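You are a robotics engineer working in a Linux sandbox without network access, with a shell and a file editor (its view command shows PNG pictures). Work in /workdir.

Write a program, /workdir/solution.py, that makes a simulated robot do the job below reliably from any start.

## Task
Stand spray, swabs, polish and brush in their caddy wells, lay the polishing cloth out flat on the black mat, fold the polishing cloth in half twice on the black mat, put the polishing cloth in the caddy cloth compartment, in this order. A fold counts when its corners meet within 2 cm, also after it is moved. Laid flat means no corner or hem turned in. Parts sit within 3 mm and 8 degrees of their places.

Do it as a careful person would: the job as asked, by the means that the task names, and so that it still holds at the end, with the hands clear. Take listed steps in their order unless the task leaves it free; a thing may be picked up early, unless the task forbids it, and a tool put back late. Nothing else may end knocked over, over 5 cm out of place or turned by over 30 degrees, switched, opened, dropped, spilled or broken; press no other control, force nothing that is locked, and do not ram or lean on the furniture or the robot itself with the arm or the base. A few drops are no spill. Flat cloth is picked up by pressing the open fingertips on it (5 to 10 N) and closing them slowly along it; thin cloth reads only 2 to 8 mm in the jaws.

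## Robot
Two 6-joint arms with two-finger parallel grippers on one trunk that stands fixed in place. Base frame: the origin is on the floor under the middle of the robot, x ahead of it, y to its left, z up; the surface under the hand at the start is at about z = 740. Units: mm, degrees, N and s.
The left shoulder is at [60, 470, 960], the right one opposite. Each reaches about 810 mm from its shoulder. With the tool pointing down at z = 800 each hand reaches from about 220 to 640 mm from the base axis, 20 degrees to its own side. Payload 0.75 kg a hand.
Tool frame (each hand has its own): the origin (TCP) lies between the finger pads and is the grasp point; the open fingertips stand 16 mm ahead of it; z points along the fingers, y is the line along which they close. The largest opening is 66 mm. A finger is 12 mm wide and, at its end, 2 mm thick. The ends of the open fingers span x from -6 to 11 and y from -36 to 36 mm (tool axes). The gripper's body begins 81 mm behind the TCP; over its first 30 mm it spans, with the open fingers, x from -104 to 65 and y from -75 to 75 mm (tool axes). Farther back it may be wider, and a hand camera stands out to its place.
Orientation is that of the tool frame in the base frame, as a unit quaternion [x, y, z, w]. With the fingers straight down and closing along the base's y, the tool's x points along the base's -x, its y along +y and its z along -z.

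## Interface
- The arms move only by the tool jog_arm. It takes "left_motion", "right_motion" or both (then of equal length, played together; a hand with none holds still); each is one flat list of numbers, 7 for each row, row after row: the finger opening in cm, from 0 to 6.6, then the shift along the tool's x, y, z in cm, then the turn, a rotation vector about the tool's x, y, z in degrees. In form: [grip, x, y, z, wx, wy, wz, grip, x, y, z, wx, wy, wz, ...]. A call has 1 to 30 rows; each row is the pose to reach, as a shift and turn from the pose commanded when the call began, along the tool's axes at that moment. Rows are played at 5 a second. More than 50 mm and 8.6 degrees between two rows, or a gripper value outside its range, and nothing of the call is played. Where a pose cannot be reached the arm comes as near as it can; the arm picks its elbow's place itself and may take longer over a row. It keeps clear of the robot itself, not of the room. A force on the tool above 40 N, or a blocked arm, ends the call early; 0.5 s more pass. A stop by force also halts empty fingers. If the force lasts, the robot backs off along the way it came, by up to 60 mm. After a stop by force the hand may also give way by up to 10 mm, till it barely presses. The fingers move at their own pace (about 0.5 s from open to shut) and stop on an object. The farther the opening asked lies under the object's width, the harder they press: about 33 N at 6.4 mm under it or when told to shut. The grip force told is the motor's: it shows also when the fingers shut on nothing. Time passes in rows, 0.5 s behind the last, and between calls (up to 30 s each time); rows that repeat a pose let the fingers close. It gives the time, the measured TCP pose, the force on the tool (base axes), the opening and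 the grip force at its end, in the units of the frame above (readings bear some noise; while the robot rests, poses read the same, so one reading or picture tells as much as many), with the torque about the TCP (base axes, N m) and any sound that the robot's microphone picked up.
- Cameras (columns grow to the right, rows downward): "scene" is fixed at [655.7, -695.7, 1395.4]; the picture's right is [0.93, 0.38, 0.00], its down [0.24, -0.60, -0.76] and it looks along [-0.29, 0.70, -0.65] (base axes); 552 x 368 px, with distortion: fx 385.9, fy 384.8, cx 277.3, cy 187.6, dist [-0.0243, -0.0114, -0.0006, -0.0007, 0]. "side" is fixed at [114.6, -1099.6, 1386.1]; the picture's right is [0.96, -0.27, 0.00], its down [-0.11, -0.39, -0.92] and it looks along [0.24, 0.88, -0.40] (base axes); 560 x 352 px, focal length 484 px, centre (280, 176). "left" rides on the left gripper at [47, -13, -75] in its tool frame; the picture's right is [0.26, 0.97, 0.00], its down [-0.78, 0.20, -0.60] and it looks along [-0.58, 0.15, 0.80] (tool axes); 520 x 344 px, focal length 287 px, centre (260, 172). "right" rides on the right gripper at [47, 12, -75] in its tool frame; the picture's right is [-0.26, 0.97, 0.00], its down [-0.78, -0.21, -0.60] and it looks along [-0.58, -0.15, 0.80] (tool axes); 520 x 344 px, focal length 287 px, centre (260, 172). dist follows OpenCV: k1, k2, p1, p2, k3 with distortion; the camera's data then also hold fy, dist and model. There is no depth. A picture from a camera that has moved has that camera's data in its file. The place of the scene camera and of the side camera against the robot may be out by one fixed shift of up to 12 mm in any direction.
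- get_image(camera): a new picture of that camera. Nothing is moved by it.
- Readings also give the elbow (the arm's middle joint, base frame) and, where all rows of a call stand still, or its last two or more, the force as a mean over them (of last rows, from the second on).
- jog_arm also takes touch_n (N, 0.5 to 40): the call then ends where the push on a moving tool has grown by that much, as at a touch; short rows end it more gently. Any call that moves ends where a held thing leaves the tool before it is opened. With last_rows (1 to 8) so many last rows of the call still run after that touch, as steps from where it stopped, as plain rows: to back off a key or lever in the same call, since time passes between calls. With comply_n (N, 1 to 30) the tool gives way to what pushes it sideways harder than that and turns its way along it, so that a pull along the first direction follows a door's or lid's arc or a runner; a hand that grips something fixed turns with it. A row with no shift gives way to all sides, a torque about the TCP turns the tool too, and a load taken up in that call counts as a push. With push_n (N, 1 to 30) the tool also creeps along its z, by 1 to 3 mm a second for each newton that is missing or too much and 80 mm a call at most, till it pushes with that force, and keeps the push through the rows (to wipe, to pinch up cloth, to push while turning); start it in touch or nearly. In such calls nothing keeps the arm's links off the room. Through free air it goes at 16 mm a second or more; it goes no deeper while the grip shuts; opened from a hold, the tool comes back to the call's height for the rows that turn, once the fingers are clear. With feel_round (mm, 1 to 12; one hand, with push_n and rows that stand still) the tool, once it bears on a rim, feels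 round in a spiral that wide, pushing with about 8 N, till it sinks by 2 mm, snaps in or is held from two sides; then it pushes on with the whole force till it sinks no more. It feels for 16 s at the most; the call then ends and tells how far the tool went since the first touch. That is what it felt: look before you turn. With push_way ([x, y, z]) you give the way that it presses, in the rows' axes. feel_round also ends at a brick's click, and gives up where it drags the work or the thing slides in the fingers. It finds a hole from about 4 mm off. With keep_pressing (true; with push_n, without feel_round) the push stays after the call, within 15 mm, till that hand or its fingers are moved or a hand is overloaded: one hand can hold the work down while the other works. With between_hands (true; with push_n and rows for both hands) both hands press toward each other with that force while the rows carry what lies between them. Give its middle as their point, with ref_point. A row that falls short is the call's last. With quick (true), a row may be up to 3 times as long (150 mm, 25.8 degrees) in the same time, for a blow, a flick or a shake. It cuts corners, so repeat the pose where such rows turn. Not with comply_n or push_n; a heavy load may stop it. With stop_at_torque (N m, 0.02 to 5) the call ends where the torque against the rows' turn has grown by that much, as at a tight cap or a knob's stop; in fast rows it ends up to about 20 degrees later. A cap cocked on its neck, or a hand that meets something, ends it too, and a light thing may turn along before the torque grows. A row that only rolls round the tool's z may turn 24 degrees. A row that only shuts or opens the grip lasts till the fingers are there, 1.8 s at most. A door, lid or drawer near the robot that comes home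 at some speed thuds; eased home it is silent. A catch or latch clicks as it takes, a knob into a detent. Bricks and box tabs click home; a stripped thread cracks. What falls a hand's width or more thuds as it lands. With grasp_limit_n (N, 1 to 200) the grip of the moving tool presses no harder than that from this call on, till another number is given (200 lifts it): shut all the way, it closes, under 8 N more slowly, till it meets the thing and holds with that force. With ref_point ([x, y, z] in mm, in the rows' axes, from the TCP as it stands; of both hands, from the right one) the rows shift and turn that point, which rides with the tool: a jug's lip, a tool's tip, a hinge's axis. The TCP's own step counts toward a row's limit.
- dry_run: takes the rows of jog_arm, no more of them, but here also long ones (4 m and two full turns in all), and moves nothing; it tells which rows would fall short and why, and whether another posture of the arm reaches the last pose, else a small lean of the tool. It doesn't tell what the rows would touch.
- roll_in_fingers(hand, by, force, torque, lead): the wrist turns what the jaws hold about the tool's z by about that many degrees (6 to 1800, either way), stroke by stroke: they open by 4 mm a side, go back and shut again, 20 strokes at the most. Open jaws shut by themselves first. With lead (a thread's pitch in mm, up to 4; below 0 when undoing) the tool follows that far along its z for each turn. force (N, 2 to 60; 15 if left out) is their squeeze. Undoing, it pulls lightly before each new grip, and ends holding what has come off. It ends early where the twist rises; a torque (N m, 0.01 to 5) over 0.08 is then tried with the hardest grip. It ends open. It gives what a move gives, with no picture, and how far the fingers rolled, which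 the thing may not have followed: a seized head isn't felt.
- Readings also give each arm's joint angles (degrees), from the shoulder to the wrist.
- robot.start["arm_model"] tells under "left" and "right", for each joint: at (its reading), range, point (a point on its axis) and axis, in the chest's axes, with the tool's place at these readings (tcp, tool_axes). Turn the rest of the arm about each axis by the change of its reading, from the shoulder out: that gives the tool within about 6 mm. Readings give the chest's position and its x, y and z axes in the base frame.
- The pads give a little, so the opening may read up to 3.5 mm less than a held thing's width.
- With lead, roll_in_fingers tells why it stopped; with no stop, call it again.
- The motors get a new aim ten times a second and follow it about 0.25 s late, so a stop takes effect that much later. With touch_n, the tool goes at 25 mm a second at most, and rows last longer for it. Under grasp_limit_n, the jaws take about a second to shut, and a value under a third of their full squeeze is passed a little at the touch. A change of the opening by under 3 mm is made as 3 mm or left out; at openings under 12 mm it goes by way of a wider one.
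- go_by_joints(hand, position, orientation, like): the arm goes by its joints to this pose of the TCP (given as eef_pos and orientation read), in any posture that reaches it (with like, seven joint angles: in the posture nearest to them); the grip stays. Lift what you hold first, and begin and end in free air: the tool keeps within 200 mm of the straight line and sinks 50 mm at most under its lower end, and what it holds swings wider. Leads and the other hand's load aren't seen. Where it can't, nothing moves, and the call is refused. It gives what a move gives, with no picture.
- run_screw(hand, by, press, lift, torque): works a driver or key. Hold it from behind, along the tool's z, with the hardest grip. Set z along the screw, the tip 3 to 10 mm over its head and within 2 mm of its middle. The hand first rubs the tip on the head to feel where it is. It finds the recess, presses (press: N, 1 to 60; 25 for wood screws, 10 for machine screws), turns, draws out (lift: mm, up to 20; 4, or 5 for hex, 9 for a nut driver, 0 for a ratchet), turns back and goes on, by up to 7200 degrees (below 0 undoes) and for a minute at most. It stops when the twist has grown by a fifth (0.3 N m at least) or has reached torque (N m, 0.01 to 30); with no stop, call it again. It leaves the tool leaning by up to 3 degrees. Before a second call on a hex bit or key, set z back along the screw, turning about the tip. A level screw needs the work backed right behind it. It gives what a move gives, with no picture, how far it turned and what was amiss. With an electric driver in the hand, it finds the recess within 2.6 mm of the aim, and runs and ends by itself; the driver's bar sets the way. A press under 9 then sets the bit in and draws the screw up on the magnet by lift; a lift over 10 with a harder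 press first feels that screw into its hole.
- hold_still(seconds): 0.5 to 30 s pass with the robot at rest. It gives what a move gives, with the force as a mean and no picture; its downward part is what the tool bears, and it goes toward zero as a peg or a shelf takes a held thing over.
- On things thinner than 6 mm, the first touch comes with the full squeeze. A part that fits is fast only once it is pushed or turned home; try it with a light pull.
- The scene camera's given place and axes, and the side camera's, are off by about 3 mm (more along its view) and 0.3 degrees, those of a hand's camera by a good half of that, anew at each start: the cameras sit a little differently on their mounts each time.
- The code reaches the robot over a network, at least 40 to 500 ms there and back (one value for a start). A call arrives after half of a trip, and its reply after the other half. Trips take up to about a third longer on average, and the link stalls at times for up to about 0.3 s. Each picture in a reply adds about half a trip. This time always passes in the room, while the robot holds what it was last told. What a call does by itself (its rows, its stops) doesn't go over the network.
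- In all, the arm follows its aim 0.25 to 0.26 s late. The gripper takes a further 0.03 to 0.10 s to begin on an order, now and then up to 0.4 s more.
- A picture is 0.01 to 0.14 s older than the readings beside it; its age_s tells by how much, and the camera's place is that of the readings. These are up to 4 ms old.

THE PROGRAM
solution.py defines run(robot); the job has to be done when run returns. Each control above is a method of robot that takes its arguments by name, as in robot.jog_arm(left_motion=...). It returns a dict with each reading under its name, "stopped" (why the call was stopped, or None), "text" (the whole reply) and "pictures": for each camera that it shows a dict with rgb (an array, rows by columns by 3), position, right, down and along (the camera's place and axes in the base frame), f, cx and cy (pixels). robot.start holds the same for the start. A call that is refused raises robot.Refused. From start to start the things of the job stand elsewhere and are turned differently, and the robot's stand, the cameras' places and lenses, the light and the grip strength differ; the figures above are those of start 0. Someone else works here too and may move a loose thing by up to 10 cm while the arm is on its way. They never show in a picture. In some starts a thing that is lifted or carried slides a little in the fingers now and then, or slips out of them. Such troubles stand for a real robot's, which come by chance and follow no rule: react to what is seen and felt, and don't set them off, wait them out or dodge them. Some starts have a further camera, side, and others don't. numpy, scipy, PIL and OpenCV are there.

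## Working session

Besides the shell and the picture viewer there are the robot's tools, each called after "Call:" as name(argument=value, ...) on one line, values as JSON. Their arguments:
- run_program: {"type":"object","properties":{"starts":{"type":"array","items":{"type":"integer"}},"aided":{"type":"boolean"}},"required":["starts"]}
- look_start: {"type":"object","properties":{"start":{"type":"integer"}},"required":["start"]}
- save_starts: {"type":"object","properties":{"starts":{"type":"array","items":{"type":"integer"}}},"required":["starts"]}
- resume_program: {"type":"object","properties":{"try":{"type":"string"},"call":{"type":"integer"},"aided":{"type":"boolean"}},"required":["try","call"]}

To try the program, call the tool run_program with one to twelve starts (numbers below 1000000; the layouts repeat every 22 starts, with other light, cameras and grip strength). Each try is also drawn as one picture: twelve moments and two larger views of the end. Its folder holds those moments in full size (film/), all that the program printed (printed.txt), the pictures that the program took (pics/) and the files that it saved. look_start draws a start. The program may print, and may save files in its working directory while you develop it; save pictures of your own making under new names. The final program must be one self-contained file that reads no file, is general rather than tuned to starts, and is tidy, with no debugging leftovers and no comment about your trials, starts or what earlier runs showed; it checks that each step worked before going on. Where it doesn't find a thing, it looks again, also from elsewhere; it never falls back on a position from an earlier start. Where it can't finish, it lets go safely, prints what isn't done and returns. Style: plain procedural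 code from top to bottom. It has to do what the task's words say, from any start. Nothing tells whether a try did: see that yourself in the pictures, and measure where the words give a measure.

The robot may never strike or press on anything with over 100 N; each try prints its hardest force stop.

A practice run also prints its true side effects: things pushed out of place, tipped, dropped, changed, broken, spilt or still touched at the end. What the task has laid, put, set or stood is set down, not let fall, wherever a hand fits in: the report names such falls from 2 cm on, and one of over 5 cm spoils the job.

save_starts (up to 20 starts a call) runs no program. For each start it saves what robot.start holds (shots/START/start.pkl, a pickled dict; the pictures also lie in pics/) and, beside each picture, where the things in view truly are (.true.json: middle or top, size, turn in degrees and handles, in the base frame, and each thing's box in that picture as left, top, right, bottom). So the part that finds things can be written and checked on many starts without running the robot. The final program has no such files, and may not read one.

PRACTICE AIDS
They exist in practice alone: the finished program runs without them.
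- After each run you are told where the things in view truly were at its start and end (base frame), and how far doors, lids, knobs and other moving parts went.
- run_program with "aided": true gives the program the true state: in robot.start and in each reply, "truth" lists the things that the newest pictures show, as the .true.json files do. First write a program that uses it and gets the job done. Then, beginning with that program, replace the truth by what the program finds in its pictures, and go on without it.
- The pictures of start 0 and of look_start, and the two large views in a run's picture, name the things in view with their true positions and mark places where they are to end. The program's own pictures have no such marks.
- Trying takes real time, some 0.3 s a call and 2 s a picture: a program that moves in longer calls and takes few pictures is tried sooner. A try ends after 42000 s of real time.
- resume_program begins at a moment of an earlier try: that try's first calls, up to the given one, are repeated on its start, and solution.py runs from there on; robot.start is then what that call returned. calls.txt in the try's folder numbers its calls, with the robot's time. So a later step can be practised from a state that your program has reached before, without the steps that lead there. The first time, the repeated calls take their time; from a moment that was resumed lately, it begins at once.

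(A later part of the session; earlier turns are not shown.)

```bash
cd /workdir && sed -n 420,440p src/d_cloth.py; cat src/z_main.py; cat src/c_see.py; cat dev/build.sh
```

```text
            return
        if last != "turn" and (step := flatten(cloth, box, history)):
            folds = 0
        elif last != "turn" and is_flat(cloth, box, 19) and (step := fold_first(cloth, box)):
            folds = 1
        elif folds and last in ("fold1", "straighten") and misses < 3 and is_half(cloth, box) and (step := fold_second(cloth, box)):
            folds = 2 if step == "fold2" else 1
        elif last in ("fold2", "stow") and is_quarter(cloth, box) and stow(cloth, box):
            step = "stow"
        elif folds == 1 and (last == "slip" or box.sides[1::2].min() < 286 and history[-2:] != 2 * ["straighten"]) and straighten(cloth, box):
            step = "straighten"
        elif folds and misses < 4 and (step := unfold(cloth, box, folds, misses)):
            folds *= step in ("miss", "unfold")
        else:
            folds, step = 0, open_up(cloth, fit_box(cloth, frame("mat")[2]), last, dice)
        history.append(step)
    raise Unfinished("the cloth is not folded and stowed")


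# ---------------------------------------------------------------- the job

def set_down():
    """Lowers whatever a hand still holds till it bears on something, and lets go of it."""
    for hand in HANDS:
        if S.opening[hand] < 1 and grip_width(hand) > 0.7:
            creep(hand, at(pose(hand)[0], TABLE + TIP + 8), aim(hand)[1], 6, free_above=np.inf)
            set_grip(hand, min(grip_width(hand) + 22, OPEN))


def run(robot):
    begin(robot); variant(STARTS.index(START))
    try:
        park(*HANDS)
        find_mat()
        find_caddy()
        for name in BOTTLES:
            stand_bottle(name)
        fold_and_stow_cloth()
    except (Unfinished, robot.Refused) as reason:
        set_down()
        undone = [name for name in BOTTLES if name not in S.filled] + ["polishing cloth"]
        print(f"Not done: {', '.join(undone)} ({reason})")
    park(*HANDS)


# ---------------------------------------------------------------- seeing the cloth

SIDE = 298.0
CELL = 1.5


def cloth_colour(view):
    """How much each pixel looks like the light blue cloth, also where it has a pale sheen or is overexposed."""
    r, g, b = np.moveaxis(view.rgb / view.light[..., None], -1, 0)
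    blue = np.maximum(ramp(b - r, 0.12, 0.42), ramp(b - r, 0.1, 0.2) * ramp(view.light, 150, 190))
    glare = ramp(view.raw[..., 2] * 1.0, 235, 250) * ramp(view.raw[..., 1] * 1.0 - view.raw[..., 0], 10, 25)
    return np.maximum(blue * ramp(b - g, -0.05, 0.05) * ramp(g - r, 0.03, 0.13), glare)


def cloth_layers(views, xy, z):
    """For each view, how cloth-coloured these points look; nan where it does not see them."""
    layers = []
    for view in views:
        pixels = project(view, at(xy, z))
        layers.append(np.where(sample(view.free, pixels) > 0.99, sample(cloth_colour(view), pixels), np.nan))
    return np.array(layers)


def map_cloth(views, z=TABLE + 2):
    """The anticlockwise outline, in steps of 1 mm, of what all views show as cloth at this height, or None."""
    grid = table_grid(frame("mat")[:2] + [20, 60], (380, 440), CELL)
    shown = (np.nan_to_num(np.fmin.reduce(cloth_layers(views, grid, z))) > 0.5).astype(np.uint8)
    for operation, size in ((cv2.MORPH_OPEN, 3), (cv2.MORPH_CLOSE, 5)):
        shown = cv2.morphologyEx(shown, operation, np.ones((size, size), np.uint8))
    contours = cv2.findContours(shown, cv2.RETR_EXTERNAL, cv2.CHAIN_APPROX_NONE)[0]
    contour = max(contours, key=cv2.contourArea, default=None)
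    if contour is None or cv2.contourArea(contour) * CELL ** 2 < 3000:
        return None
    edge = gaussian_filter1d(grid[contour[:, 0, 1], contour[:, 0, 0]], 1.2, axis=0, mode="wrap")
    if cv2.contourArea(edge.astype(np.float32), True) < 0:
        edge = edge[::-1]
    length = np.r_[0, np.cumsum(norm(np.diff(edge, axis=0)))]
    edge = np.stack([np.interp(np.arange(length[-1]), length, column) for column in edge.T], -1)
    inward = unit(np.roll(edge, -2, 0) - np.roll(edge, 2, 0))[:, ::-1] * [-1, 1]
    edge -= CELL / 2 * inward
    moments = cv2.moments(edge.astype(np.float32))
    unseen = np.isnan(cloth_layers(views, edge - 5 * inward, z)).all(0)
    return SimpleNamespace(views=views, edge=edge, inward=inward, unseen=edge[unseen], share=moments["m00"] / SIDE ** 2,
                           middle=np.array([moments["m10"], moments["m01"]]) / moments["m00"])


def see_cloth():
    """Maps the cloth with both hands' cameras, and looks again where its outline leaves their sight."""
    cloth = map_cloth([snap("scene")])
    guess, apart, views = cloth.middle if cloth else frame("mat")[:2], 70.0, []
    for _ in range(3):
        for hand in HANDS:
            across = direction(outward(hand, guess) + np.pi / 2)
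            for shift in (-apart, apart):
                views.append(calibrate(snap_at(hand, at(guess + shift * across, TABLE), 400, row=0.05)))
            park(hand)
        cloth = map_cloth(views)
        if cloth and len(cloth.unseen) < 8:
            break
        guess, apart = (cloth.unseen.mean(0), apart) if cloth else (frame("mat")[:2], 2 * apart)
    return cloth


def sight_shift(view, cloth, point, radius):
    """How far the outline round a point lies from where it was mapped; None if the cloth is no longer there."""
    lines = cloth.edge[:, None] + cloth.inward[:, None] * np.arange(-11.75, 12, 0.5)[:, None]
    profiles = cloth_layers([view], lines, TABLE + 2)[0]
    seen = np.isfinite(profiles).all(1)
    found = seen & (profiles[:, :3].mean(1) < 0.3) & (profiles[:, -3:].mean(1) > 0.7)
    dbg("sight_shift", view.name, seen.sum(), found.sum())
    if found.sum() < 0.45 * seen.sum():
        return None
    found &= norm(cloth.edge - point) < radius
    normals, depths = cloth.inward[found], 12 - 0.5 * (profiles[found] > 0.5).sum(1)
    return np.linalg.solve(normals.T @ normals + 8 * np.eye(2), normals.T @ depths)


def fit_line(points):
    """A point on the line through these points, and its direction from the first to the last."""
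    middle = points.mean(0)
    along = np.linalg.svd(points - middle, full_matrices=False)[2][0]
    return middle, along * np.sign(along @ (points[-1] - points[0]))


def crossing(first, second):
    (a, u), (b, v) = first, second
    return a + u * np.linalg.lstsq(np.c_[u, -v], b - a, rcond=None)[0][0]


def fit_box(cloth, way):
    """The outline as a four-sided figure, seen along about the heading way.

    Gives the least rectangle's yaw, depth and width; the corners (near right, far right, far left, near left),
    the outline's tips next to them, how far these fall short and the distance from each tip to the next;
    and the depth of the outline's deepest hollow.
    """
    middle, _, angle = cv2.minAreaRect(cloth.edge.astype(np.float32))
    yaw = way + wrap(4 * (np.radians(angle) - way)) / 4
    local = to_frame(np.r_[middle, yaw], cloth.edge)
    half = np.abs(local).max(0)
    nearest = np.c_[half + local, half - local].argmin(1)
    lines = []
    for side in range(4):
        points = cloth.edge[nearest == side]
        kept = points if len(points) > 20 else cloth.edge
        for _ in range(4):
            a, u = fit_line(kept)
            off = np.abs((kept - a) @ [u[1], -u[0]])
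            kept = kept[off <= np.percentile(off, 88)]
        lines.append((a, u))
    corners = np.array([crossing(lines[side], lines[(side + 1) % 4]) for side in range(4)])
    tips = cloth.edge[(cloth.edge @ direction(yaw + np.radians([-135, -45, 45, 135]))).argmax(0)]
    hull = cv2.convexHull(cloth.edge.astype(np.float32))
    return SimpleNamespace(yaw=yaw, depth=2 * half[0], width=2 * half[1], corners=corners, tips=tips,
                           dents=norm(cloth.edge[:, None] - corners).min(0), sides=norm(np.roll(tips, -1, 0) - tips),
                           hollow=max(cv2.pointPolygonTest(hull, tuple(point), True) for point in cloth.edge[::3]))


def find_corners(cloth):
    """The points of the outline, each with how much it looks like one of the cloth's own corners lying flat."""
    edge, count = cloth.edge, len(cloth.edge)
    ahead, behind = unit(np.roll(edge, -18, 0) - edge), unit(edge - np.roll(edge, 18, 0))
    bend = np.arctan2(behind[:, 0] * ahead[:, 1] - behind[:, 1] * ahead[:, 0], (ahead * behind).sum(1))
    disc = table_grid((0, 0), (12, 12), 1.0).reshape(-1, 2)
    disc = disc[norm(disc) < 12]
    corners = []
    for i in np.flatnonzero((bend > 0.45) & (bend == maximum_filter1d(bend, 31, mode="wrap"))):
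        lines = [fit_line(edge[(i + sign * np.arange(5, 26)) % count]) for sign in (1, -1)]
        point = crossing(*lines) if norm(crossing(*lines) - edge[i]) < 10 else edge[i]
        angle, bisector = np.arccos(np.clip(lines[0][1] @ lines[1][1], -1, 1)), unit(lines[0][1] + lines[1][1])
        inside = unit(disc) @ bisector > np.cos(angle / 2)
        wrong = np.abs(cloth_layers(cloth.views, point + disc, TABLE + 2) - inside).mean(1)
        wrong = wrong[np.isfinite(wrong)].mean() if np.isfinite(wrong).any() else 0.2
        quality = 1 / (1 + ((angle - np.pi / 2) / 0.35) ** 2) / (1 + (wrong / 0.1) ** 3)
        corners.append(SimpleNamespace(index=i, point=point, bisector=heading(bisector), quality=quality))
    return corners
#!/bin/bash
# usage: build.sh files...   (dev build with harness)
cd /workdir; cat "$@" dev/tail.py > solution.py; python3 -m py_compile solution.py && date
```

```bash
cd /workdir && sed -n 1,330p src/a_core.py
```

```text
"""Stands four bottles in their caddy wells, then spreads, folds and stows the polishing cloth.

Lengths are in mm and angles in radians unless a name says otherwise. Poses are true poses in the
base frame: the arms' joint offsets are estimated from the edges of the mat and the caddy.
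"""
from itertools import permutations, product, takewhile
from types import SimpleNamespace

import cv2
import numpy as np
from scipy.ndimage import gaussian_filter1d, map_coordinates, maximum_filter1d
from scipy.spatial.transform import Rotation

HANDS = ("left", "right")
UP = np.array([0.0, 0.0, 1.0])
TABLE = 740.0
OPEN = 66.0
TIP = 16.0
SHOULDER = {"left": np.array([60.0, 470.0, 960.0]), "right": np.array([60.0, -470.0, 960.0])}
UPPER_ARM = np.array([59.55, 0.0, 300.0])
FOREARM = 300.0
WRIST_TO_TCP = 200.0
REACH = 588.0
TRUNK_FRONT, TRUNK_SIDE, TRUNK_TOP = 226.0, 300.0, 1045.0
HAND_CAMERA = {"left": (np.array([47.0, -13.0, -75.0]), np.array([-0.577, 0.154, 0.802])),
               "right": (np.array([47.0, 13.0, -75.0]), np.array([-0.577, -0.154, 0.802]))}

MAT_HALF = np.array([235.0, 198.0])
CADDY_HALF = np.array([102.0, 142.0])
CADDY_TOP = TABLE + 26.0
CADDY_FLOOR = TABLE + 4.0
COMPARTMENT = np.array([0.0, -40.0])
# x, y and radius of each well in the caddy's frame
WELLS = {"spray": (73.5, 99.4, 16.35), "swabs": (23.5, 99.4, 13.45),
         "polish": (-24.3, 99.4, 12.5), "brush": (-69.15, 99.4, 9.5)}

# Layout of the estimated state: per hand six joint offsets and the camera's turn and shift,
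# the scene camera's turn and shift, and x, y and yaw of the mat and of the caddy.
SLOT = {"left": slice(0, 12), "right": slice(12, 24), "scene": slice(24, 30),
        "mat": slice(30, 33), "caddy": slice(33, 36)}
HAND_SIGMA = np.r_[[0.017] * 3, [0.045] * 3, [0.003] * 3, [1.5] * 3]
STATE_SIGMA = np.r_[HAND_SIGMA, HAND_SIGMA, [0.006] * 3, [7.0] * 3, [15.0, 15.0, 0.04] * 2]
JOINT_PLAY = 0.002

S = SimpleNamespace()


class Unfinished(Exception):
    """A step could not be done."""


# ---------------------------------------------------------------- geometry

def rot(vector):
    return Rotation.from_rotvec(vector).as_matrix()


def rotvec(matrix):
    return Rotation.from_matrix(matrix).as_rotvec()


def rz(a):
    return np.array([[np.cos(a), -np.sin(a), 0], [np.sin(a), np.cos(a), 0], [0, 0, 1]])


def ry(a):
    return np.array([[np.cos(a), 0, np.sin(a)], [0, 1, 0], [-np.sin(a), 0, np.cos(a)]])


def norm(v):
    return np.linalg.norm(v, axis=-1)


def unit(v):
    return v / (norm(v)[..., None] + 1e-9)


def heading(v):
    return np.arctan2(v[1], v[0])


def direction(a):
    return np.array([np.cos(a), np.sin(a)])


def wrap(a):
    return (a + np.pi) % (2 * np.pi) - np.pi


def ramp(value, low, high):
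    return np.clip((value - low) / (high - low), 0, 1)


def at(xy, z):
    xy = np.asarray(xy, float)[..., :2]
    return np.concatenate([xy, np.broadcast_to(z, xy.shape[:-1])[..., None]], -1)


def from_frame(frame, xy):
    return np.asarray(xy, float) @ rz(frame[2])[:2, :2].T + frame[:2]


def to_frame(frame, xy):
    return (np.asarray(xy, float)[..., :2] - frame[:2]) @ rz(frame[2])[:2, :2]


def frame(body):
    return S.x[SLOT[body]]


def tool_axes(yaw, lean=0.0):
    """Fingers down, leaning towards the heading yaw and closing level, across that heading."""
    return rz(yaw) @ ry(np.pi - lean)


def outward(hand, point):
    """The heading from the hand's shoulder to a point."""
    return heading(point[:2] - SHOULDER[hand][:2])


def tipped(axes, way, angle):
    """Tips the fingers towards the heading way."""
    return rot(angle * np.array([np.sin(way), -np.cos(way), 0])) @ axes


def leaning(hand, point, yaw, lean):
    """Fingers closing across the heading yaw, then leaning away from the shoulder."""
    return tipped(tool_axes(yaw), outward(hand, point), lean)


def forward(hand, q):
    upper = rz(q[0]) @ ry(q[1])
    lower = upper @ ry(q[2])
    axes = lower @ rz(q[3]) @ ry(q[4]) @ rz(q[5])
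    return SHOULDER[hand] + upper @ UPPER_ARM + FOREARM * lower[:, 2] + WRIST_TO_TCP * axes[:, 2], axes


def inverse(hand, p, axes):
    wrist = p - WRIST_TO_TCP * axes[:, 2] - SHOULDER[hand]
    a, b, d = norm(UPPER_ARM), FOREARM, norm(wrist)
    slope = np.arctan2(norm(wrist[:2]), wrist[2])
    upper = slope - np.arccos(np.clip((a * a + d * d - b * b) / (2 * a * d), -1, 1))
    lower = slope + np.arccos(np.clip((b * b + d * d - a * a) / (2 * b * d), -1, 1))
    shoulder = upper - np.arctan2(UPPER_ARM[0], UPPER_ARM[2])
    rest = (rz(heading(wrist)) @ ry(lower)).T @ axes
    roll = wrap(2 * heading(rest[:, 2])) / 2
    rest = rz(-roll) @ rest
    return np.array([heading(wrist), shoulder, lower - shoulder, roll,
                     np.arctan2(rest[0, 2], rest[2, 2]), np.arctan2(rest[1, 0], rest[1, 1])])


def reachable(hand, p, axes):
    """The pose lies well inside the arm's range and away from the stretched wrist."""
    if not 190 < norm(p - WRIST_TO_TCP * axes[:, 2] - SHOULDER[hand]) < REACH:
        return False
    q = np.degrees(inverse(hand, p, axes))
    p, axes = as_read(hand, p, axes)
    x, y, z = p - WRIST_TO_TCP * axes[:, 2]
    at_trunk = x < TRUNK_FRONT and abs(y) < TRUNK_SIDE and z < TRUNK_TOP
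    return not at_trunk and q[1] < 66 and 10 < q[4] < 118 and abs(q[3]) < 70 and abs(q[5]) < 160


def offset_pose(hand, q, offsets, p, axes):
    """Carries a pose that rides on the hand along with a change of the joint angles q."""
    (p0, axes0), (p1, axes1) = forward(hand, q), forward(hand, q + offsets)
    turn = axes1 @ axes0.T
    return p1 + turn @ (p - p0), turn @ axes


# ---------------------------------------------------------------- moving the arms

def joints(hand):
    q = np.radians(S.reading[hand + "_joint angles"])[[0, 1, 3, 4, 5, 6]]
    return q * [-1, 1, 1, -1, 1, -1] if hand == "left" else q


def pose(hand):
    """Where the tool truly is."""
    axes = Rotation.from_quat(S.reading[hand + "_orientation"]).as_matrix()
    return offset_pose(hand, joints(hand), S.x[SLOT[hand]][:6], np.array(S.reading[hand + "_eef_pos"]), axes)


def as_read(hand, p, axes):
    return offset_pose(hand, inverse(hand, p, axes), -S.x[SLOT[hand]][:6], p, axes)


def aim(hand):
    """The true pose that the present command stands for."""
    p, axes = S.command[hand]
    return offset_pose(hand, inverse(hand, p, axes), S.x[SLOT[hand]][:6], p, axes)


def rebase(hand, gain=1.0, turn_gain=0.0):
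    """Takes a share of the tool's lag behind its command into the following moves."""
    p, axes = S.command[hand]
    read_axes = Rotation.from_quat(S.reading[hand + "_orientation"]).as_matrix()
    S.command[hand] = (p + gain * (np.array(S.reading[hand + "_eef_pos"]) - p),
                       rot(turn_gain * rotvec(read_axes @ axes.T)) @ axes)


def grip_width(hand):
    return S.reading[hand + "_grip_width"]


def play(rows, **options):
    """Plays rows of (position, axes, opening) for each hand; returns why it stopped, or None."""
    for first in range(0, max(map(len, rows.values())), 30):
        motions, last = {}, {}
        for hand, poses in rows.items():
            p0, axes0 = S.command[hand]
            motion = []
            for p, axes, opening in poses[first:first + 30]:
                p, axes = as_read(hand, p, axes)
                motion += [opening / 10, *(axes0.T @ (p - p0) / 10), *np.degrees(rotvec(axes0.T @ axes))]
                last[hand] = (p, axes), opening
            motions[hand + "_motion"] = [float(v) for v in motion]
        S.reading = S.robot.jog_arm(**motions, **options)
        for hand in rows:
            S.command[hand], S.opening[hand] = last[hand]
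            if S.reading["stopped"]:
                rebase(hand, 1.0, 1.0)
        if S.reading["stopped"]:
            return S.reading["stopped"]
    return None


def move(paths, speed=200.0, openings=None, **options):
    """Moves one or both hands in step along straight lines through lists of (position, axes)."""
    rows = {hand: [] for hand in paths}
    now = {hand: aim(hand) for hand in paths}
    for goals in zip(*paths.values()):
        goals = dict(zip(paths, goals))
        turns = {hand: rotvec(goals[hand][1] @ now[hand][1].T) for hand in paths}
        count = max(max(norm(goals[hand][0] - now[hand][0]) / (speed / 5), norm(turns[hand]) / 0.125)
                    for hand in paths)
        for hand, (p, axes) in now.items():
            opening = float((openings or {}).get(hand, S.opening[hand]))
            for s in np.linspace(0, 1, int(count) + 2)[1:]:
                rows[hand].append((p + s * (goals[hand][0] - p), rot(s * turns[hand]) @ axes, opening))
        now = goals
    return play(rows, **options)


def go(hand, p, axes=None, speed=200.0, opening=None, **options):
    axes = aim(hand)[1] if axes is None else axes
    openings = None if opening is None else {hand: opening}
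    return move({hand: [(np.asarray(p, float), axes)]}, speed, openings, **options)


def settle(goals, tolerance=1.5, tries=4):
    """Works off the joints' friction until each hand is at its (position, axes)."""
    for _ in range(tries):
        if all(norm(pose(hand)[0] - goal[0]) < tolerance for hand, goal in goals.items()):
            break
        for hand in goals:
            rebase(hand, 0.85, 0.5)
        move({hand: [goal] for hand, goal in goals.items()})


def set_grip(hand, opening, rows=3, **options):
    play({hand: [(*aim(hand), opening)] * rows}, **options)


def travel(hand, p, axes, clear, speed=200.0, opening=None):
    """Goes to a pose by way of the height clear."""
    p0, axes0 = aim(hand)
    path = [(at(p0, clear), axes0)] if p0[2] < clear - 5 else []
    path += [(at(p, clear), axes)] if p[2] < clear - 5 else []
    stopped = move({hand: path + [(p, axes)]}, speed, None if opening is None else {hand: opening})
    if not stopped:
        rebase(hand, 0.4, 0.3)
    return stopped


def park(*hands):
    """Takes the empty hands back to their own sides, high above the table, and opens them."""
    paths = {}
    for hand in hands:
        p, axes = aim(hand)
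        side = np.sign(SHOULDER[hand][1])
        inward = at(unit(SHOULDER[hand][:2] - p[:2]), 0) * 25 * (norm(SHOULDER[hand][:2] - p[:2]) > 500)
        paths[hand] = [(at(p + inward, max(p[2], TABLE + 160)), axes),
                       (np.array([330.0, side * 340, TABLE + 290]), tool_axes(-side * 0.45))]
    move(paths, openings={hand: OPEN for hand in hands})


# ---------------------------------------------------------------- cameras

def finger_free(hand, opening, shape):
    """The pixels of a hand camera that its fingers do not cover."""
    a = np.array([263 - 1.45 * opening, 107 - 0.36 * opening])
    b = np.array([263 + 1.40 * opening, 107 + 0.35 * opening])
    shut = OPEN - opening
    fingers = [[a + [8, -8], [0, np.interp(opening, [40, 66], [104, 84])], [0, 344],
                [56 + 2.9 * shut, 344], a + [9, 30]],
               [b + [0, -9], [520, 208 - 0.27 * shut], [520, 344], [371 - 1.9 * shut, 344], b + [-19, 20]]]
    free = np.ones(shape, np.float32)
    for outline in fingers:
        cv2.fillPoly(free, [np.round(outline).astype(np.int32)], 0)
    return free if hand == "left" else np.ascontiguousarray(free[:, ::-1])


def make_view(name, picture):
    rgb = (picture["rgb"] * S.balance[name]).astype(np.float32)
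    mean = rgb.mean(2) + 10
    view = SimpleNamespace(
        name=name, raw=picture["rgb"], rgb=rgb, light=mean, colourful=(rgb.max(2) - rgb.min(2)) / mean,
        warm=(rgb[..., 0] - rgb[..., 2]) / mean, free=np.ones(mean.shape, np.float32),
        f=np.array([picture["f"], picture.get("fy", picture["f"])]),
        centre=np.array([picture["cx"], picture["cy"]]) - 0.5, dist=picture.get("dist", np.zeros(5)),
        given=(np.array(picture["position"], float), Rotation.from_matrix(
            np.array([picture["right"], picture["down"], picture["along"]]).T).as_matrix()))
    if name in HANDS:
        view.q = joints(name)
        view.free = finger_free(name, grip_width(name), mean.shape)
        if grip_width(name) > OPEN - 1:
            # the mounts vary, so pixels next to the grey fingers count only once they have shown a colour
            S.lit[name] = np.maximum(S.lit[name], view.free * (view.colourful > 0.45) * (mean > 100))
            view.free = np.maximum(cv2.erode(view.free, np.ones((33, 11))), cv2.erode(S.lit[name], np.ones((3, 3))))
    view.p, view.axes = camera_pose(view, S.x)
    return view


def camera_pose(view, x, play_in_joints=0.0):
    own = x[SLOT[view.name]]
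    p, axes = view.given
    p, axes = p + axes @ own[-3:], axes @ rot(own[-6:-3])
    return offset_pose(view.name, view.q, own[:6] + play_in_joints, p, axes) if view.name in HANDS else (p, axes)
```

```bash
cd /workdir && cat dev/sum.py dev/q.py dev/stat2.py; python3 dev/sum.py runs/047_* | cut -c1-200 | head -120
```

```text
"""sum.py rundirs: one line per cloth step (env X = more line kinds)"""
import sys,re,os
for d in sorted(sys.argv[1:],key=lambda d:(d.split('_')[0],int(d.split('start')[-1].strip('/')))):
    L=open(d+'/dbg.txt').read().split('\n')
    v=[l[l.index('{'):].replace("'",'').replace(': ','=').replace(', ',',') for l in L if '] variant' in l]
    out=f"== {d[5:]} {v[0] if v else ''} {L[-2]} {L[-4][-60:] if 'Error' in L[-4] or 'Unfin' in L[-4] else ''}"; on=False
    for l in L:
        l=re.sub(r'np\.float64\(([-\d.]+)\)',r'\1',l)
        if '] SEE ' in l: on=True; out+='\n '+l[1:l.index(' ')]+' '+l[l.index('SEE')+4:l.index('|')+1]
        elif on and l.startswith('[') and '] ' in l:
            w=l[l.index(']')+2:].strip()
            if w.startswith('REPLY'):
                w='LOST'+re.search(r'\((\w)',w)[1] if 'held thing left' in w else 'OOR' if 'out of reach' in w else w[6:50]
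                if not out.endswith(w+';'): out+=' '+w+';'
            elif w.startswith('corners'): pass
            elif w.split()[0] in ('shut','thick','TRY')+tuple(os.environ.get('X','').split()) or (w.startswith('shifts') and 'None' in w):
                out+=' '+w.replace(', ',',').replace('  ',' ')[:110]+';'
            elif w.startswith('wiped'): out+=' '+w[:7]+';'
    print(out)
"""q.py rundirs: corner offsets through fold 1, hang, lay, fold 2, stow"""
import sys,re,numpy as np
A=[]
for d in sorted(sys.argv[1:],key=lambda d:(d.split('_')[0],int(d.split('start')[-1].strip('/')))):
    L=open(d+'/dbg.txt').read().split('\n'); row=None
    for l in L:
        c=re.findall(r'\((-?\d+),(-?\d+),(-?\d+)\)',l); w=l[l.find(']')+2:]
        if w.startswith('half'): row=[]
        if len(c)==4 and row is not None and (w.startswith(('hang','lay','SEE fold2','SEE stow'))):
            c=np.array(c,int); 
            if w.startswith('hang'): c[:,2]-=int(c[:,2].mean())
            row.append(c)
            if len(row)==3:
                print(d[5:8],d.split('start')[-1],' | '.join(' '.join('%3d,%3d,%2d'%tuple(p) for p in c) for c in row)); A.append(row); row=None
                if len(sys.argv)>2: break
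A=np.array(A); np.set_printoptions(precision=1,suppress=True); print(np.median(A,0).reshape(3,-1)); print(A.std(0).reshape(3,-1))
"""stat2.py rundirs: one line per fold-2 attempt"""
import sys,re,numpy as np
sys.path.insert(0,'/workdir/dev'); from replay import *
G={}; exec(open('/workdir/dev/sol_044.py').read(),G); S=G['S']
def corners(log,n):
    for _,_,r in log[:n][::-1]:
        for t in r.get('truth',[]):
            if t['name'].startswith('polishing'): return np.array(t['own_corners'])
def tip(log,n,h):
    S.reading=[r for _,_,r in log[:n] if 'left_eef_pos' in r][-1]; p,a=G['pose'](h); return p+16*a[:,2]
for d in sorted(sys.argv[1:]):
    L=open(d+'/dbg.txt').read().split('\n'); log=None; out=None
    for l in L:
        m=re.match(r'\[(\d+) t\d+\] (.*)',l)
        if not m: continue
        n,w=int(m[1]),m[2]
        if w.startswith('SEE'):
            c=re.findall(r'\((-?\d+),(-?\d+),(-?\d+)\)',l)
            if out and 'tip' in out:
                if len(c)==4: c=np.array(c,int); e=(c[1]+c[2]-c[0]-c[3])/2; out+=' => e%+3.0f,%+3.0f gap%2d D%d'%(e[0],e[1],(c[2]+c[3]-c[0]-c[1])[0]/2,G['norm'](c[:,None]-c).max())
                else: out+=' => '+w.split()[1]
                print(out,' b',B)
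            out=None
            if w.split()[1] in('fold1','straighten'):
                if not log: _,log,st=load(d); S.x=st['x']
                c0=corners(log,n); u=G['unit']((c0[0]+c0[3]-c0[1]-c0[2])[:2]); v=np.array([u[1],-u[0]]); B=''; k=0; t0=None
                out='%s_%-4s off%+4.1f pro%+3.0f'%(d[5:8],d.split('start')[-1],(c0[0]-c0[3]+c0[1]-c0[2])[:2]@u/2,(c0[0]-c0[3]+c0[1]-c0[2])[:2]@v/2)
        elif out and w.startswith('TRY beyond'):
            t=tip(log,n,'left'); t0=t if t0 is None else t0; B+=' %s(%+.0f,%+.0f)'%(w.split()[-1][:3],(t-t0)[:2]@v,(corners(log,n)-c0)[:,:2].mean(0)@v)
        elif out and w.startswith('shut'):
            ts=tip(log,n,'left'); shut=' L%s at%+4.1f'%(w.split()[1][:3],(ts-c0.mean(0))[:2]@u)
        elif out and w.startswith('TRY tip'):
            dr=((corners(log,n)-c0)[:,:2]@u)*[-1,1,1,-1]; t=tip(log,n,'left')
            out+=shut+' tip in%+3.0f side%+3.0f h%2.0f hem%+3.0f draw%4.1f lag%4.1f s%s'%((t-ts)[:2]@v,(t-ts)[:2]@u,t[2]-740,(corners(log,n)-c0)[:,:2].mean(0)@v,dr[2:].mean(),dr[:2].mean()-dr[2:].mean(),re.search(r'\[(\d+)',w)[1])
        elif out and w.startswith('step'):
            dr=((corners(log,n)-c0)[:,:2]@u)*[-1,1,1,-1]; k+=1
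            if k==1: out+=' | %s at%+3.0f lag%4.1f'%(w.split()[1][:3],(tip(log,n,'right')-c0.mean(0))[:2]@u,dr[:2].mean()-dr[2:].mean())
== 047_start836 {steps=14,n=4,open=23.0} real 2050 
 212 - s0.30 200x253 S178,203,202,95 d36,7,137,54 h54 o0.31 D153,139,93,232,223,123 top49 | shut [2.3];
 249 pull s0.62 289x295 S302,62,262,293 d21,5,8,25 h25 o0.61 D278,205,101,295,301,272 top40 | shut [2.3,2.3];
 298 spread s0.97 298x302 S275,288,285,294 d12,6,4,6 h2 o0.96 D284,273,288,293,410,396 top18 |
 337 draw s0.98 302x301 S288,285,291,295 d8,5,3,4 h3 o0.98 D291,288,284,295,418,400 top12 |
 378 iron s1.01 301x302 S291,295,298,299 d6,3,3,2 h2 o1.00 D296,291,295,297,416,418 top11 | LOSTl; shut [1.7,2.0];
 423 fold1 s0.51 152x304 S145,296,147,300 d3,3,5,2 h1 o0.52 D3,6,295,297,297,296 top11 (3,148,2)(0,-147,5)(-5,-149,1)(1,149,1) | TRY beyond 2.50; shut 3.00  D1,5,295,295,296,295 top20; TRY tip 38 [46,
 523 fold2 s0.27 162x153 S150,137,158,143 d3,10,7,3 h2 o0.26 D17,15,10,4,18,15 top20 (-10,4,2)(-4,2,11)(8,-1,2)(6,-5,1) | shut [3.0];
 561 stow s0.25 160x150 S137,135,158,140 d9,1,11,5 h8 o0.25 D12,11,8,2,11,13 top27 (-5,5,6)(-4,2,14)(4,-3,7)(5,-4,5) |
== 047_start837 {steps=14,n=5,open=19.0} real 2001 
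 214 - s0.35 193x285 S139,258,222,117 d62,23,23,3 h47 o0.35 D176,159,99,218,257,133 top40 | shut [2.0];
 252 pull s0.69 294x294 S279,106,268,291 d7,46,10,23 h11 o0.67 D280,210,131,294,308,313 top47 | shut [2.0,2.0];
 302 spread s0.96 296x299 S269,289,283,296 d8,8,3,10 h3 o0.96 D281,268,289,297,408,394 top14 |
 340 draw s0.99 304x301 S289,285,290,294 d8,3,3,6 h5 o0.98 D289,288,284,295,415,402 top10 |
 382 iron s1.01 302x302 S291,297,298,296 d5,2,2,1 h3 o1.00 D296,289,297,298,414,420 top7 | shut [2.0,1.7];
 425 fold1 s0.51 152x303 S145,297,148,300 d2,2,4,2 h1 o0.52 D3,6,296,297,296,297 top11 (3,148,3)(1,-148,4)(-5,-149,1)(1,149,1) | TRY beyond 4.50; shut 3.10  D2,5,295,296,296,296 top18; TRY tip 41 [39,
 534 fold2 s0.26 158x153 S149,144,154,144 d5,5,7,1 h2 o0.26 D9,8,9,5,13,6 top19 (-6,4,1)(0,1,8)(6,-3,4)(1,-2,3) | shut [3.1];
 571 stow s0.25 158x151 S146,146,150,142 d6,0,8,4 h9 o0.26 D9,7,10,4,13,6 top24 (-4,6,5)(-1,0,13)(3,-5,9)(2,-1,7) |
== 047_start843 {steps=14,n=4,open=23.0} real 1940 
 213 - s0.32 187x268 S143,265,192,138 d16,3,1,6 h42 o0.34 D168,172,97,245,264,128 top56 | shut [2.3];
 251 pull s0.60 262x289 S143,209,257,290 d8,4,13,23 h23 o0.59 D224,200,105,292,287,257 top41 | shut [2.7,2.7];
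 300 spread s0.91 283x305 S270,290,258,297 d9,5,4,1 h4 o0.90 D258,269,289,296,409,377 top23 |
 338 draw s0.98 302x301 S289,284,290,298 d8,3,2,4 h5 o0.97 D290,288,284,297,415,404 top9 |
 379 iron s1.00 302x303 S293,297,295,296 d4,1,1,2 h3 o1.00 D295,288,297,297,413,419 top8 | shut [2.3,1.9];
 422 fold1 s0.50 149x303 S143,298,142,299 d1,4,7,1 h1 o0.51 D5,5,296,299,296,299 top12 (4,148,1)(1,-149,3)(-4,-149,1)(-1,150,1) | TRY beyond 6.00; shut 3.00  D4,5,296,297,294,298 top17; TRY tip 41 [39
 524 fold2 s0.27 160x155 S152,144,155,144 d3,7,4,2 h2 o0.26 D5,10,6,5,9,8 top27 (-3,1,2)(-3,2,8)(6,0,3)(1,-3,2) | shut [3.0];
 561 stow s0.26 156x158 S148,155,146,139 d4,2,6,6 h3 o0.26 D8,8,11,5,13,7 top24 (-4,6,6)(-2,-2,13)(4,-5,8)(2,1,7) |
== 047_start844 {steps=14,n=5,open=19.0} real 2424 
 212 - s0.33 185x274 S128,230,202,137 d36,11,29,12 h40 o0.33 D146,174,79,235,252,125 top48 | shut [3.4];
 250 pull s0.54 246x291 S123,212,233,289 d17,0,9,27 h16 o0.54 D198,204,76,293,266,233 top37 | shut [2.3,2.3];
 299 spread s0.95 293x300 S265,292,279,296 d7,9,3,10 h5 o0.94 D279,266,292,296,408,393 top13 |
 338 draw s0.98 304x300 S288,282,290,293 d7,4,3,7 h7 o0.98 D290,289,284,294,416,402 top15 |
 380 iron s1.00 302x301 S286,296,296,297 d5,5,2,3 h3 o0.99 D296,286,296,297,415,417 top8 | shut [1.5,1.5];
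 423 fold1 s0.51 152x303 S141,298,145,302 d3,4,6,1 h1 o0.51 D4,5,296,298,298,296 top11 (5,149,1)(-1,-148,3)(-5,-150,1)(1,148,1) | TRY beyond 1.00; shut 4.20  D2,3,295,296,296,295 top19; TRY tip 36 [69
 532 fold2 s0.27 157x158 S146,150,152,141 d4,8,6,5 h2 o0.26 D5,25,16,7,9,20 top23 (1,-1,3)(-15,5,6)(10,0,6)(4,-4,5) | shut [3.0];
 570 stow s0.25 153x150 S140,145,149,139 d5,4,6,3 h2 o0.25 D4,20,16,3,5,20 top25 (2,0,7)(-14,4,11)(6,0,10)(5,-3,9) |
== 047_start846 {steps=14,n=4,open=23.0} real 2068 
 214 - s0.34 183x271 S136,269,180,143 d29,7,52,21 h56 o0.34 D144,172,85,241,257,127 top49 | shut [2.6];
 252 pull s0.52 250x280 S79,236,231,289 d26,5,40,24 h17 o0.51 D192,187,80,292,248,239 top44 | shut [4.4,2.1];
 302 spread s0.97 296x305 S280,288,284,296 d9,7,3,3 h3 o0.96 D280,279,288,294,414,394 top12 |
 341 draw s0.99 302x301 S289,285,292,295 d9,6,1,4 h4 o0.97 D289,288,285,295,415,403 top9 |
 382 iron s1.01 304x303 S293,296,299,296 d5,4,1,1 h2 o1.00 D296,292,296,296,416,418 top7 | shut [1.8,1.8]; OOR;
 425 fold1 s0.51 152x304 S141,296,147,301 d2,8,3,4 h2 o0.51 D4,9,293,297,300,290 top13 (6,149,3)(-1,-144,4)(-8,-151,1)(3,147,1) | TRY beyond 6.50; TRY beyond 9.00; TRY beyond 4.00; shut 3.60  D3,7,293
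 538 fold2 s0.27 164x153 S143,145,159,142 d5,9,8,3 h1 o0.26 D5,17,8,10,15,9 top22 (-4,3,1)(-6,1,9)(10,-4,2)(0,0,2) | shut [2.9];
 577 stow s0.26 159x160 S142,156,140,131 d15,3,11,6 h5 o0.25 D5,12,14,13,18,10 top28 (-6,6,5)(-2,-3,15)(8,-6,9)(-1,4,7) |
== 047_start848 {steps=14,n=5,open=19.0} real 1779 
 210 - s0.32 219x237 S192,77,246,208 d15,201,5,28 h56 o0.32 D179,150,91,231,236,139 top43 | shut [4.3];
 248 pull s0.44 210x284 S92,228,181,288 d26,2,12,17 h28 o0.44 D142,187,89,293,268,188 top42 | shut [2.6,1.4];
 298 spread s0.93 291x301 S271,297,261,294 d13,4,4,13 h6 o0.92 D260,262,291,295,408,377 top16 |
 336 draw s0.98 303x299 S287,283,285,295 d12,3,2,7 h4 o0.97 D285,281,283,295,413,396 top11 |
 377 iron s1.01 307x303 S291,297,298,296 d7,0,2,1 h4 o0.99 D296,284,297,296,412,418 top8 | shut [2.4,2.6];
 420 fold1 s0.52 154x305 S143,300,147,301 d3,4,5,3 h1 o0.52 D4,12,296,295,296,296 top13 (4,148,3)(0,-148,13)(-5,-148,1)(1,148,1) | TRY beyond 3.50; shut 2.90  D3,14,294,296,295,295 top17; TRY tip 43 [
 530 fold2 s0.26 159x153 S150,149,146,143 d3,4,9,3 h4 o0.26 D30,12,11,16,19,24 top23 (-5,13,2)(-1,6,10)(6,-2,3)(0,-17,2) | shut [3.6];
 568 stow s0.26 160x158 S151,155,147,140 d4,2,5,5 h6 o0.26 D30,11,15,13,20,20 top21 (-5,15,6)(0,3,15)(5,-3,7)(0,-15,6) |
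== 047_start851 {steps=14,n=4,open=23.0} real 2198 
 209 - s0.32 193x276 S132,275,195,123 d13,16,10,36 h40 o0.33 D169,164,103,235,266,136 top52 | shut [2.2];
 247 pull s0.44 222x271 S83,223,198,286 d23,2,8,23 h24 o0.43 D157,154,105,290,254,205 top47 | shut [2.4,2.4];
 297 spread s0.96 292x302 S275,288,282,296 d9,6,4,5 h3 o0.96 D282,273,288,296,411,393 top12 |
 336 draw s0.98 301x300 S289,280,290,295 d11,3,2,4 h5 o0.96 D291,287,280,296,413,402 top12 |
 377 iron s1.00 301x302 S286,296,296,297 d5,4,2,3 h2 o0.99 D297,285,297,297,414,417 top7 | shut [2.2,2.2];
 421 fold1 s0.51 152x304 S144,298,146,300 d2,3,4,2 h1 o0.51 D4,5,296,296,296,296 top9 (3,148,3)(1,-148,5)(-3,-148,1)(-1,148,1) | TRY beyond 6.50; TRY beyond 6.00; shut 2.90  D2,4,296,296,296,296 top17
 527 fold2 s0.27 157x157 S151,145,151,144 d4,5,9,3 h2 o0.26 D7,7,13,8,15,7 top20 (-6,5,2)(1,-2,10)(6,-4,5)(-1,0,3) | shut [2.4];
 566 stow s0.26 155x161 S143,155,147,133 d14,2,8,4 h7 o0.26 D7,6,19,14,21,13 top23 (-5,10,6)(0,-6,15)(5,-9,11)(0,5,8) |
== 047_start852 {steps=14,n=5,open=19.0} real 3198 
 212 - s0.33 171x273 S112,229,176,169 d23,2,161,16 h58 o0.33 D124,170,90,240,259,110 top45 | shut [2.6];
 250 pull s0.48 235x273 S99,215,211,282 d46,1,15,18 h36 o0.46 D166,174,89,288,260,196 top43 | shut [2.9,2.9];
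 300 spread s0.97 300x302 S278,293,267,293 d14,10,3,14 h2 o0.96 D265,278,293,292,412,385 top21 |
 338 draw s0.99 304x301 S287,286,289,294 d11,7,2,4 h3 o0.97 D289,287,287,295,413,405 top10 |
 379 iron s1.00 303x302 S285,295,295,296 d7,4,2,2 h3 o0.98 D295,285,298,296,411,419 top8 | LOSTr; shut [1.7,1.2];
 424 fold1 s0.51 152x304 S143,296,147,301 d0,8,3,2 h3 o0.51 D4,12,297,296,300,293 top15 (7,150,2)(1,-147,1)(-11,-150,2)(4,147,1) | TRY beyond 7.50; TRY beyond 7.00; TRY beyond 2.00; shut 2.90  D2,11,2
 542 slip s0.43 159x266 S132,261,149,253 d1,14,3,3 h11 o0.43 D4,17,244,263,259,248 top37 |
 574 straighten s0.51 153x305 S131,298,150,299 d7,9,2,4 h2 o0.51 D2,11,290,298,298,290 top16 | TRY beyond 2.50; shut 3.60  D2,10,288,296,296,288 top19; TRY tip 39 [45,66,86,107,127] D2,10,274,283,283,
 683 fold2 s0.27 165x153 S154,128,160,141 d4,14,11,3 h3 o0.26 D25,16,6,25,22,22 top26 (-7,10,1)(-2,6,2)(14,0,1)(-5,-16,1) | shut [2.9];
 721 stow s0.26 159x157 S139,149,142,144 d5,10,13,7 h3 o0.26 D20,12,11,7,20,12 top30 (-8,10,6)(-4,1,12)(8,-4,10)(4,-7,5) |
== 047_start853 {steps=14,n=4,open=23.0} real 2080 
 215 - s0.37 205x283 S145,280,203,143 d15,12,23,5 h52 o0.38 D165,171,98,258,269,147 top44 | LOSTr; shut [2.1];
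 254 pull s0.59 263x284 S142,206,243,290 d24,7,16,20 h23 o0.59 D203,200,99,292,271,256 top36 | shut [2.1,1.8];
 305 spread s0.95 298x300 S279,291,268,295 d10,7,4,7 h5 o0.94 D266,277,291,297,415,384 top19 |
 344 draw s0.99 303x301 S288,288,289,296 d9,3,2,6 h4 o0.98 D288,287,287,296,418,401 top8 |
 386 iron s1.01 302x302 S291,297,297,298 d6,3,2,2 h3 o1.00 D295,288,296,298,416,417 top7 | shut [2.4,2.1];
 429 fold1 s0.51 153x304 S142,296,148,299 d2,5,4,1 h1 o0.51 D2,8,295,298,299,294 top13 (3,149,2)(0,-146,5)(-5,-151,1)(1,148,1) | TRY beyond 8.00; TRY beyond 5.00; shut 3.80  D1,7,294,297,298,293 top16
 536 fold2 s0.27 160x159 S149,144,152,144 d4,6,11,4 h4 o0.27 D4,14,13,14,18,10 top22 (-5,6,2)(-2,-3,12)(10,-5,4)(-2,3,3) | shut [3.1];
 574 stow s0.27 157x162 S150,156,148,140 d6,2,8,4 h3 o0.26 D5,11,17,13,18,15 top22 (-5,7,6)(-2,-5,18)(7,-6,11)(0,5,7) |
== 047_start854 {steps=14,n=5,open=19.0} real 2172 
 215 - s0.35 186x275 S132,268,184,137 d23,13,27,0 h42 o0.36 D152,175,92,241,266,125 top46 | shut [2.4];
 253 pull s0.58 290x260 S288,274,83,238 d30,16,44,5 h21 o0.57 D229,197,92,290,266,269 top48 | shut [2.4,2.4];
 303 spread s0.96 295x299 S271,288,275,294 d12,9,4,14 h9 o0.94 D273,270,289,296,407,390 top13 |
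 342 draw s0.98 304x300 S285,283,283,295 d12,5,4,10 h6 o0.97 D282,286,285,296,415,397 top13 |
 384 iron s1.00 304x301 S291,295,296,294 d4,4,2,2 h4 o0.99 D294,290,296,296,411,420 top7 | shut [2.2,2.2];
 428 fold1 s0.50 150x303 S143,296,146,300 d2,4,3,1 h2 o0.51 D5,6,295,296,295,297 top11 (3,147,3)(3,-149,3)(-4,-148,1)(-2,149,1) | TRY beyond 7.00; TRY beyond 8.00; TRY beyond 0.50; shut 2.20  D5,4,293
 552 fold2 s0.27 163x154 S145,139,160,142 d4,7,10,5 h3 o0.27 D16,19,7,1,18,17 top24 (-7,4,1)(-9,4,8)(8,-5,7)(7,-3,6) | shut [2.2];
 589 stow s0.27 159x164 S142,162,148,130 d12,8,14,2 h2 o0.27 D15,15,15,11,24,13 top21 (-6,10,5)(-7,-3,13)(7,-9,10)(6,2,11) |
== 047_start855 {steps=14,n=4,open=23.0} real 2267 
 213 - s0.34 184x267 S149,265,31,245 d87,10,4,9 h40 o0.35 D146,174,86,218,261,113 top44 | TRY uncurl 49 -49 (-47,12,1);
 240 uncurl s0.33 197x265 S168,262,27,235 d102,10,10,6 h34 o0.34 D210,174,86,211,261,162 top43 | shut [2.3];
 279 pull s0.46 244x263 S90,208,226,280 d44,3,11,14 h31 o0.46 D190,177,87,285,259,216 top43 | shut [2.3,2.2];
 329 spread s0.95 293x302 S277,286,280,295 d8,6,4,4 h4 o0.94 D280,275,286,297,412,393 top14 |
 367 draw s0.99 302x300 S292,284,293,295 d7,3,1,4 h4 o0.98 D292,290,283,296,416,405 top11 |
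 408 iron s1.01 301x302 S291,296,297,297 d5,3,2,2 h2 o1.00 D295,289,296,297,414,419 top7 | shut [1.8,2.0]; OOR;
 453 fold1 s0.51 152x303 S141,297,147,300 d3,3,4,3 h1 o0.52 D3,8,296,298,299,295 top16 (2,149,2)(3,-147,4)(-5,-150,1)(-1,148,1) | TRY beyond 6.00; shut 3.00  D2,8,297,296,298,295 top19; TRY tip 39 [51
 558 fold2 s0.26 157x154 S148,149,146,144 d5,5,6,3 h4 o0.26 D4,11,10,12,16,7 top17 (-2,6,2)(-2,0,10)(4,-8,6)(0,3,3) | shut [4.4];
 595 stow s0.25 156x152 S145,148,149,139 d9,2,5,5 h8 o0.25 D5,11,8,11,16,6 top25 (-3,6,6)(-2,0,12)(4,-9,8)(1,2,7) |
== 047_start856 {steps=14,n=5,open=19.0} real 2087 
 213 - s0.31 172x274 S128,271,34,241 d65,9,27,3 h40 o0.34 D123,180,82,209,262,90 top41 | TRY uncurl 66 -51 (-48,25,1);
 240 uncurl s0.31 181x273 S96,268,37,248 d86,11,24,6 h36 o0.32 D183,181,82,211,262,142 top42 | shut [2.5];
 279 pull s0.52 257x274 S102,219,241,285 d34,2,17,19 h20 o0.52 D199,191,82,290,264,227 top40 | shut [3.1,2.5];
 338 spread s0.91 295x304 S283,292,256,291 d12,6,2,1 h16 o0.91 D255,284,291,291,415,377 top24 |
 377 draw s0.98 301x301 S288,282,291,294 d8,5,2,4 h4 o0.98 D290,287,287,295,416,404 top10 |
 419 iron s0.99 303x301 S287,294,295,296 d5,3,2,2 h4 o0.99 D295,287,296,297,411,420 top7 | shut [2.5,2.3];
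 464 fold1 s0.50 151x303 S141,297,145,299 d1,4,5,2 h2 o0.51 D3,4,296,297,295,298 top11 (3,148,1)(1,-149,3)(-3,-148,1)(0,149,1) | TRY beyond 7.00; TRY beyond 8.00; TRY beyond 3.00; shut 4.00  D4,3,294,
 589 fold2 s0.27 159x154 S150,144,147,144 d3,5,11,4 h1 o0.26 D32,10,10,15,21,22 top20 (-9,13,2)(-2,5,2)(6,-1,1)(5,-16,2) | shut [3.1];
 626 stow s0.26 160x159 S137,157,147,136 d10,1,15,2 h4 o0.26 D36,7,15,15,22,20 top26 (-8,17,6)(-1,3,6)(4,-2,5)(5,-17,6) |
```

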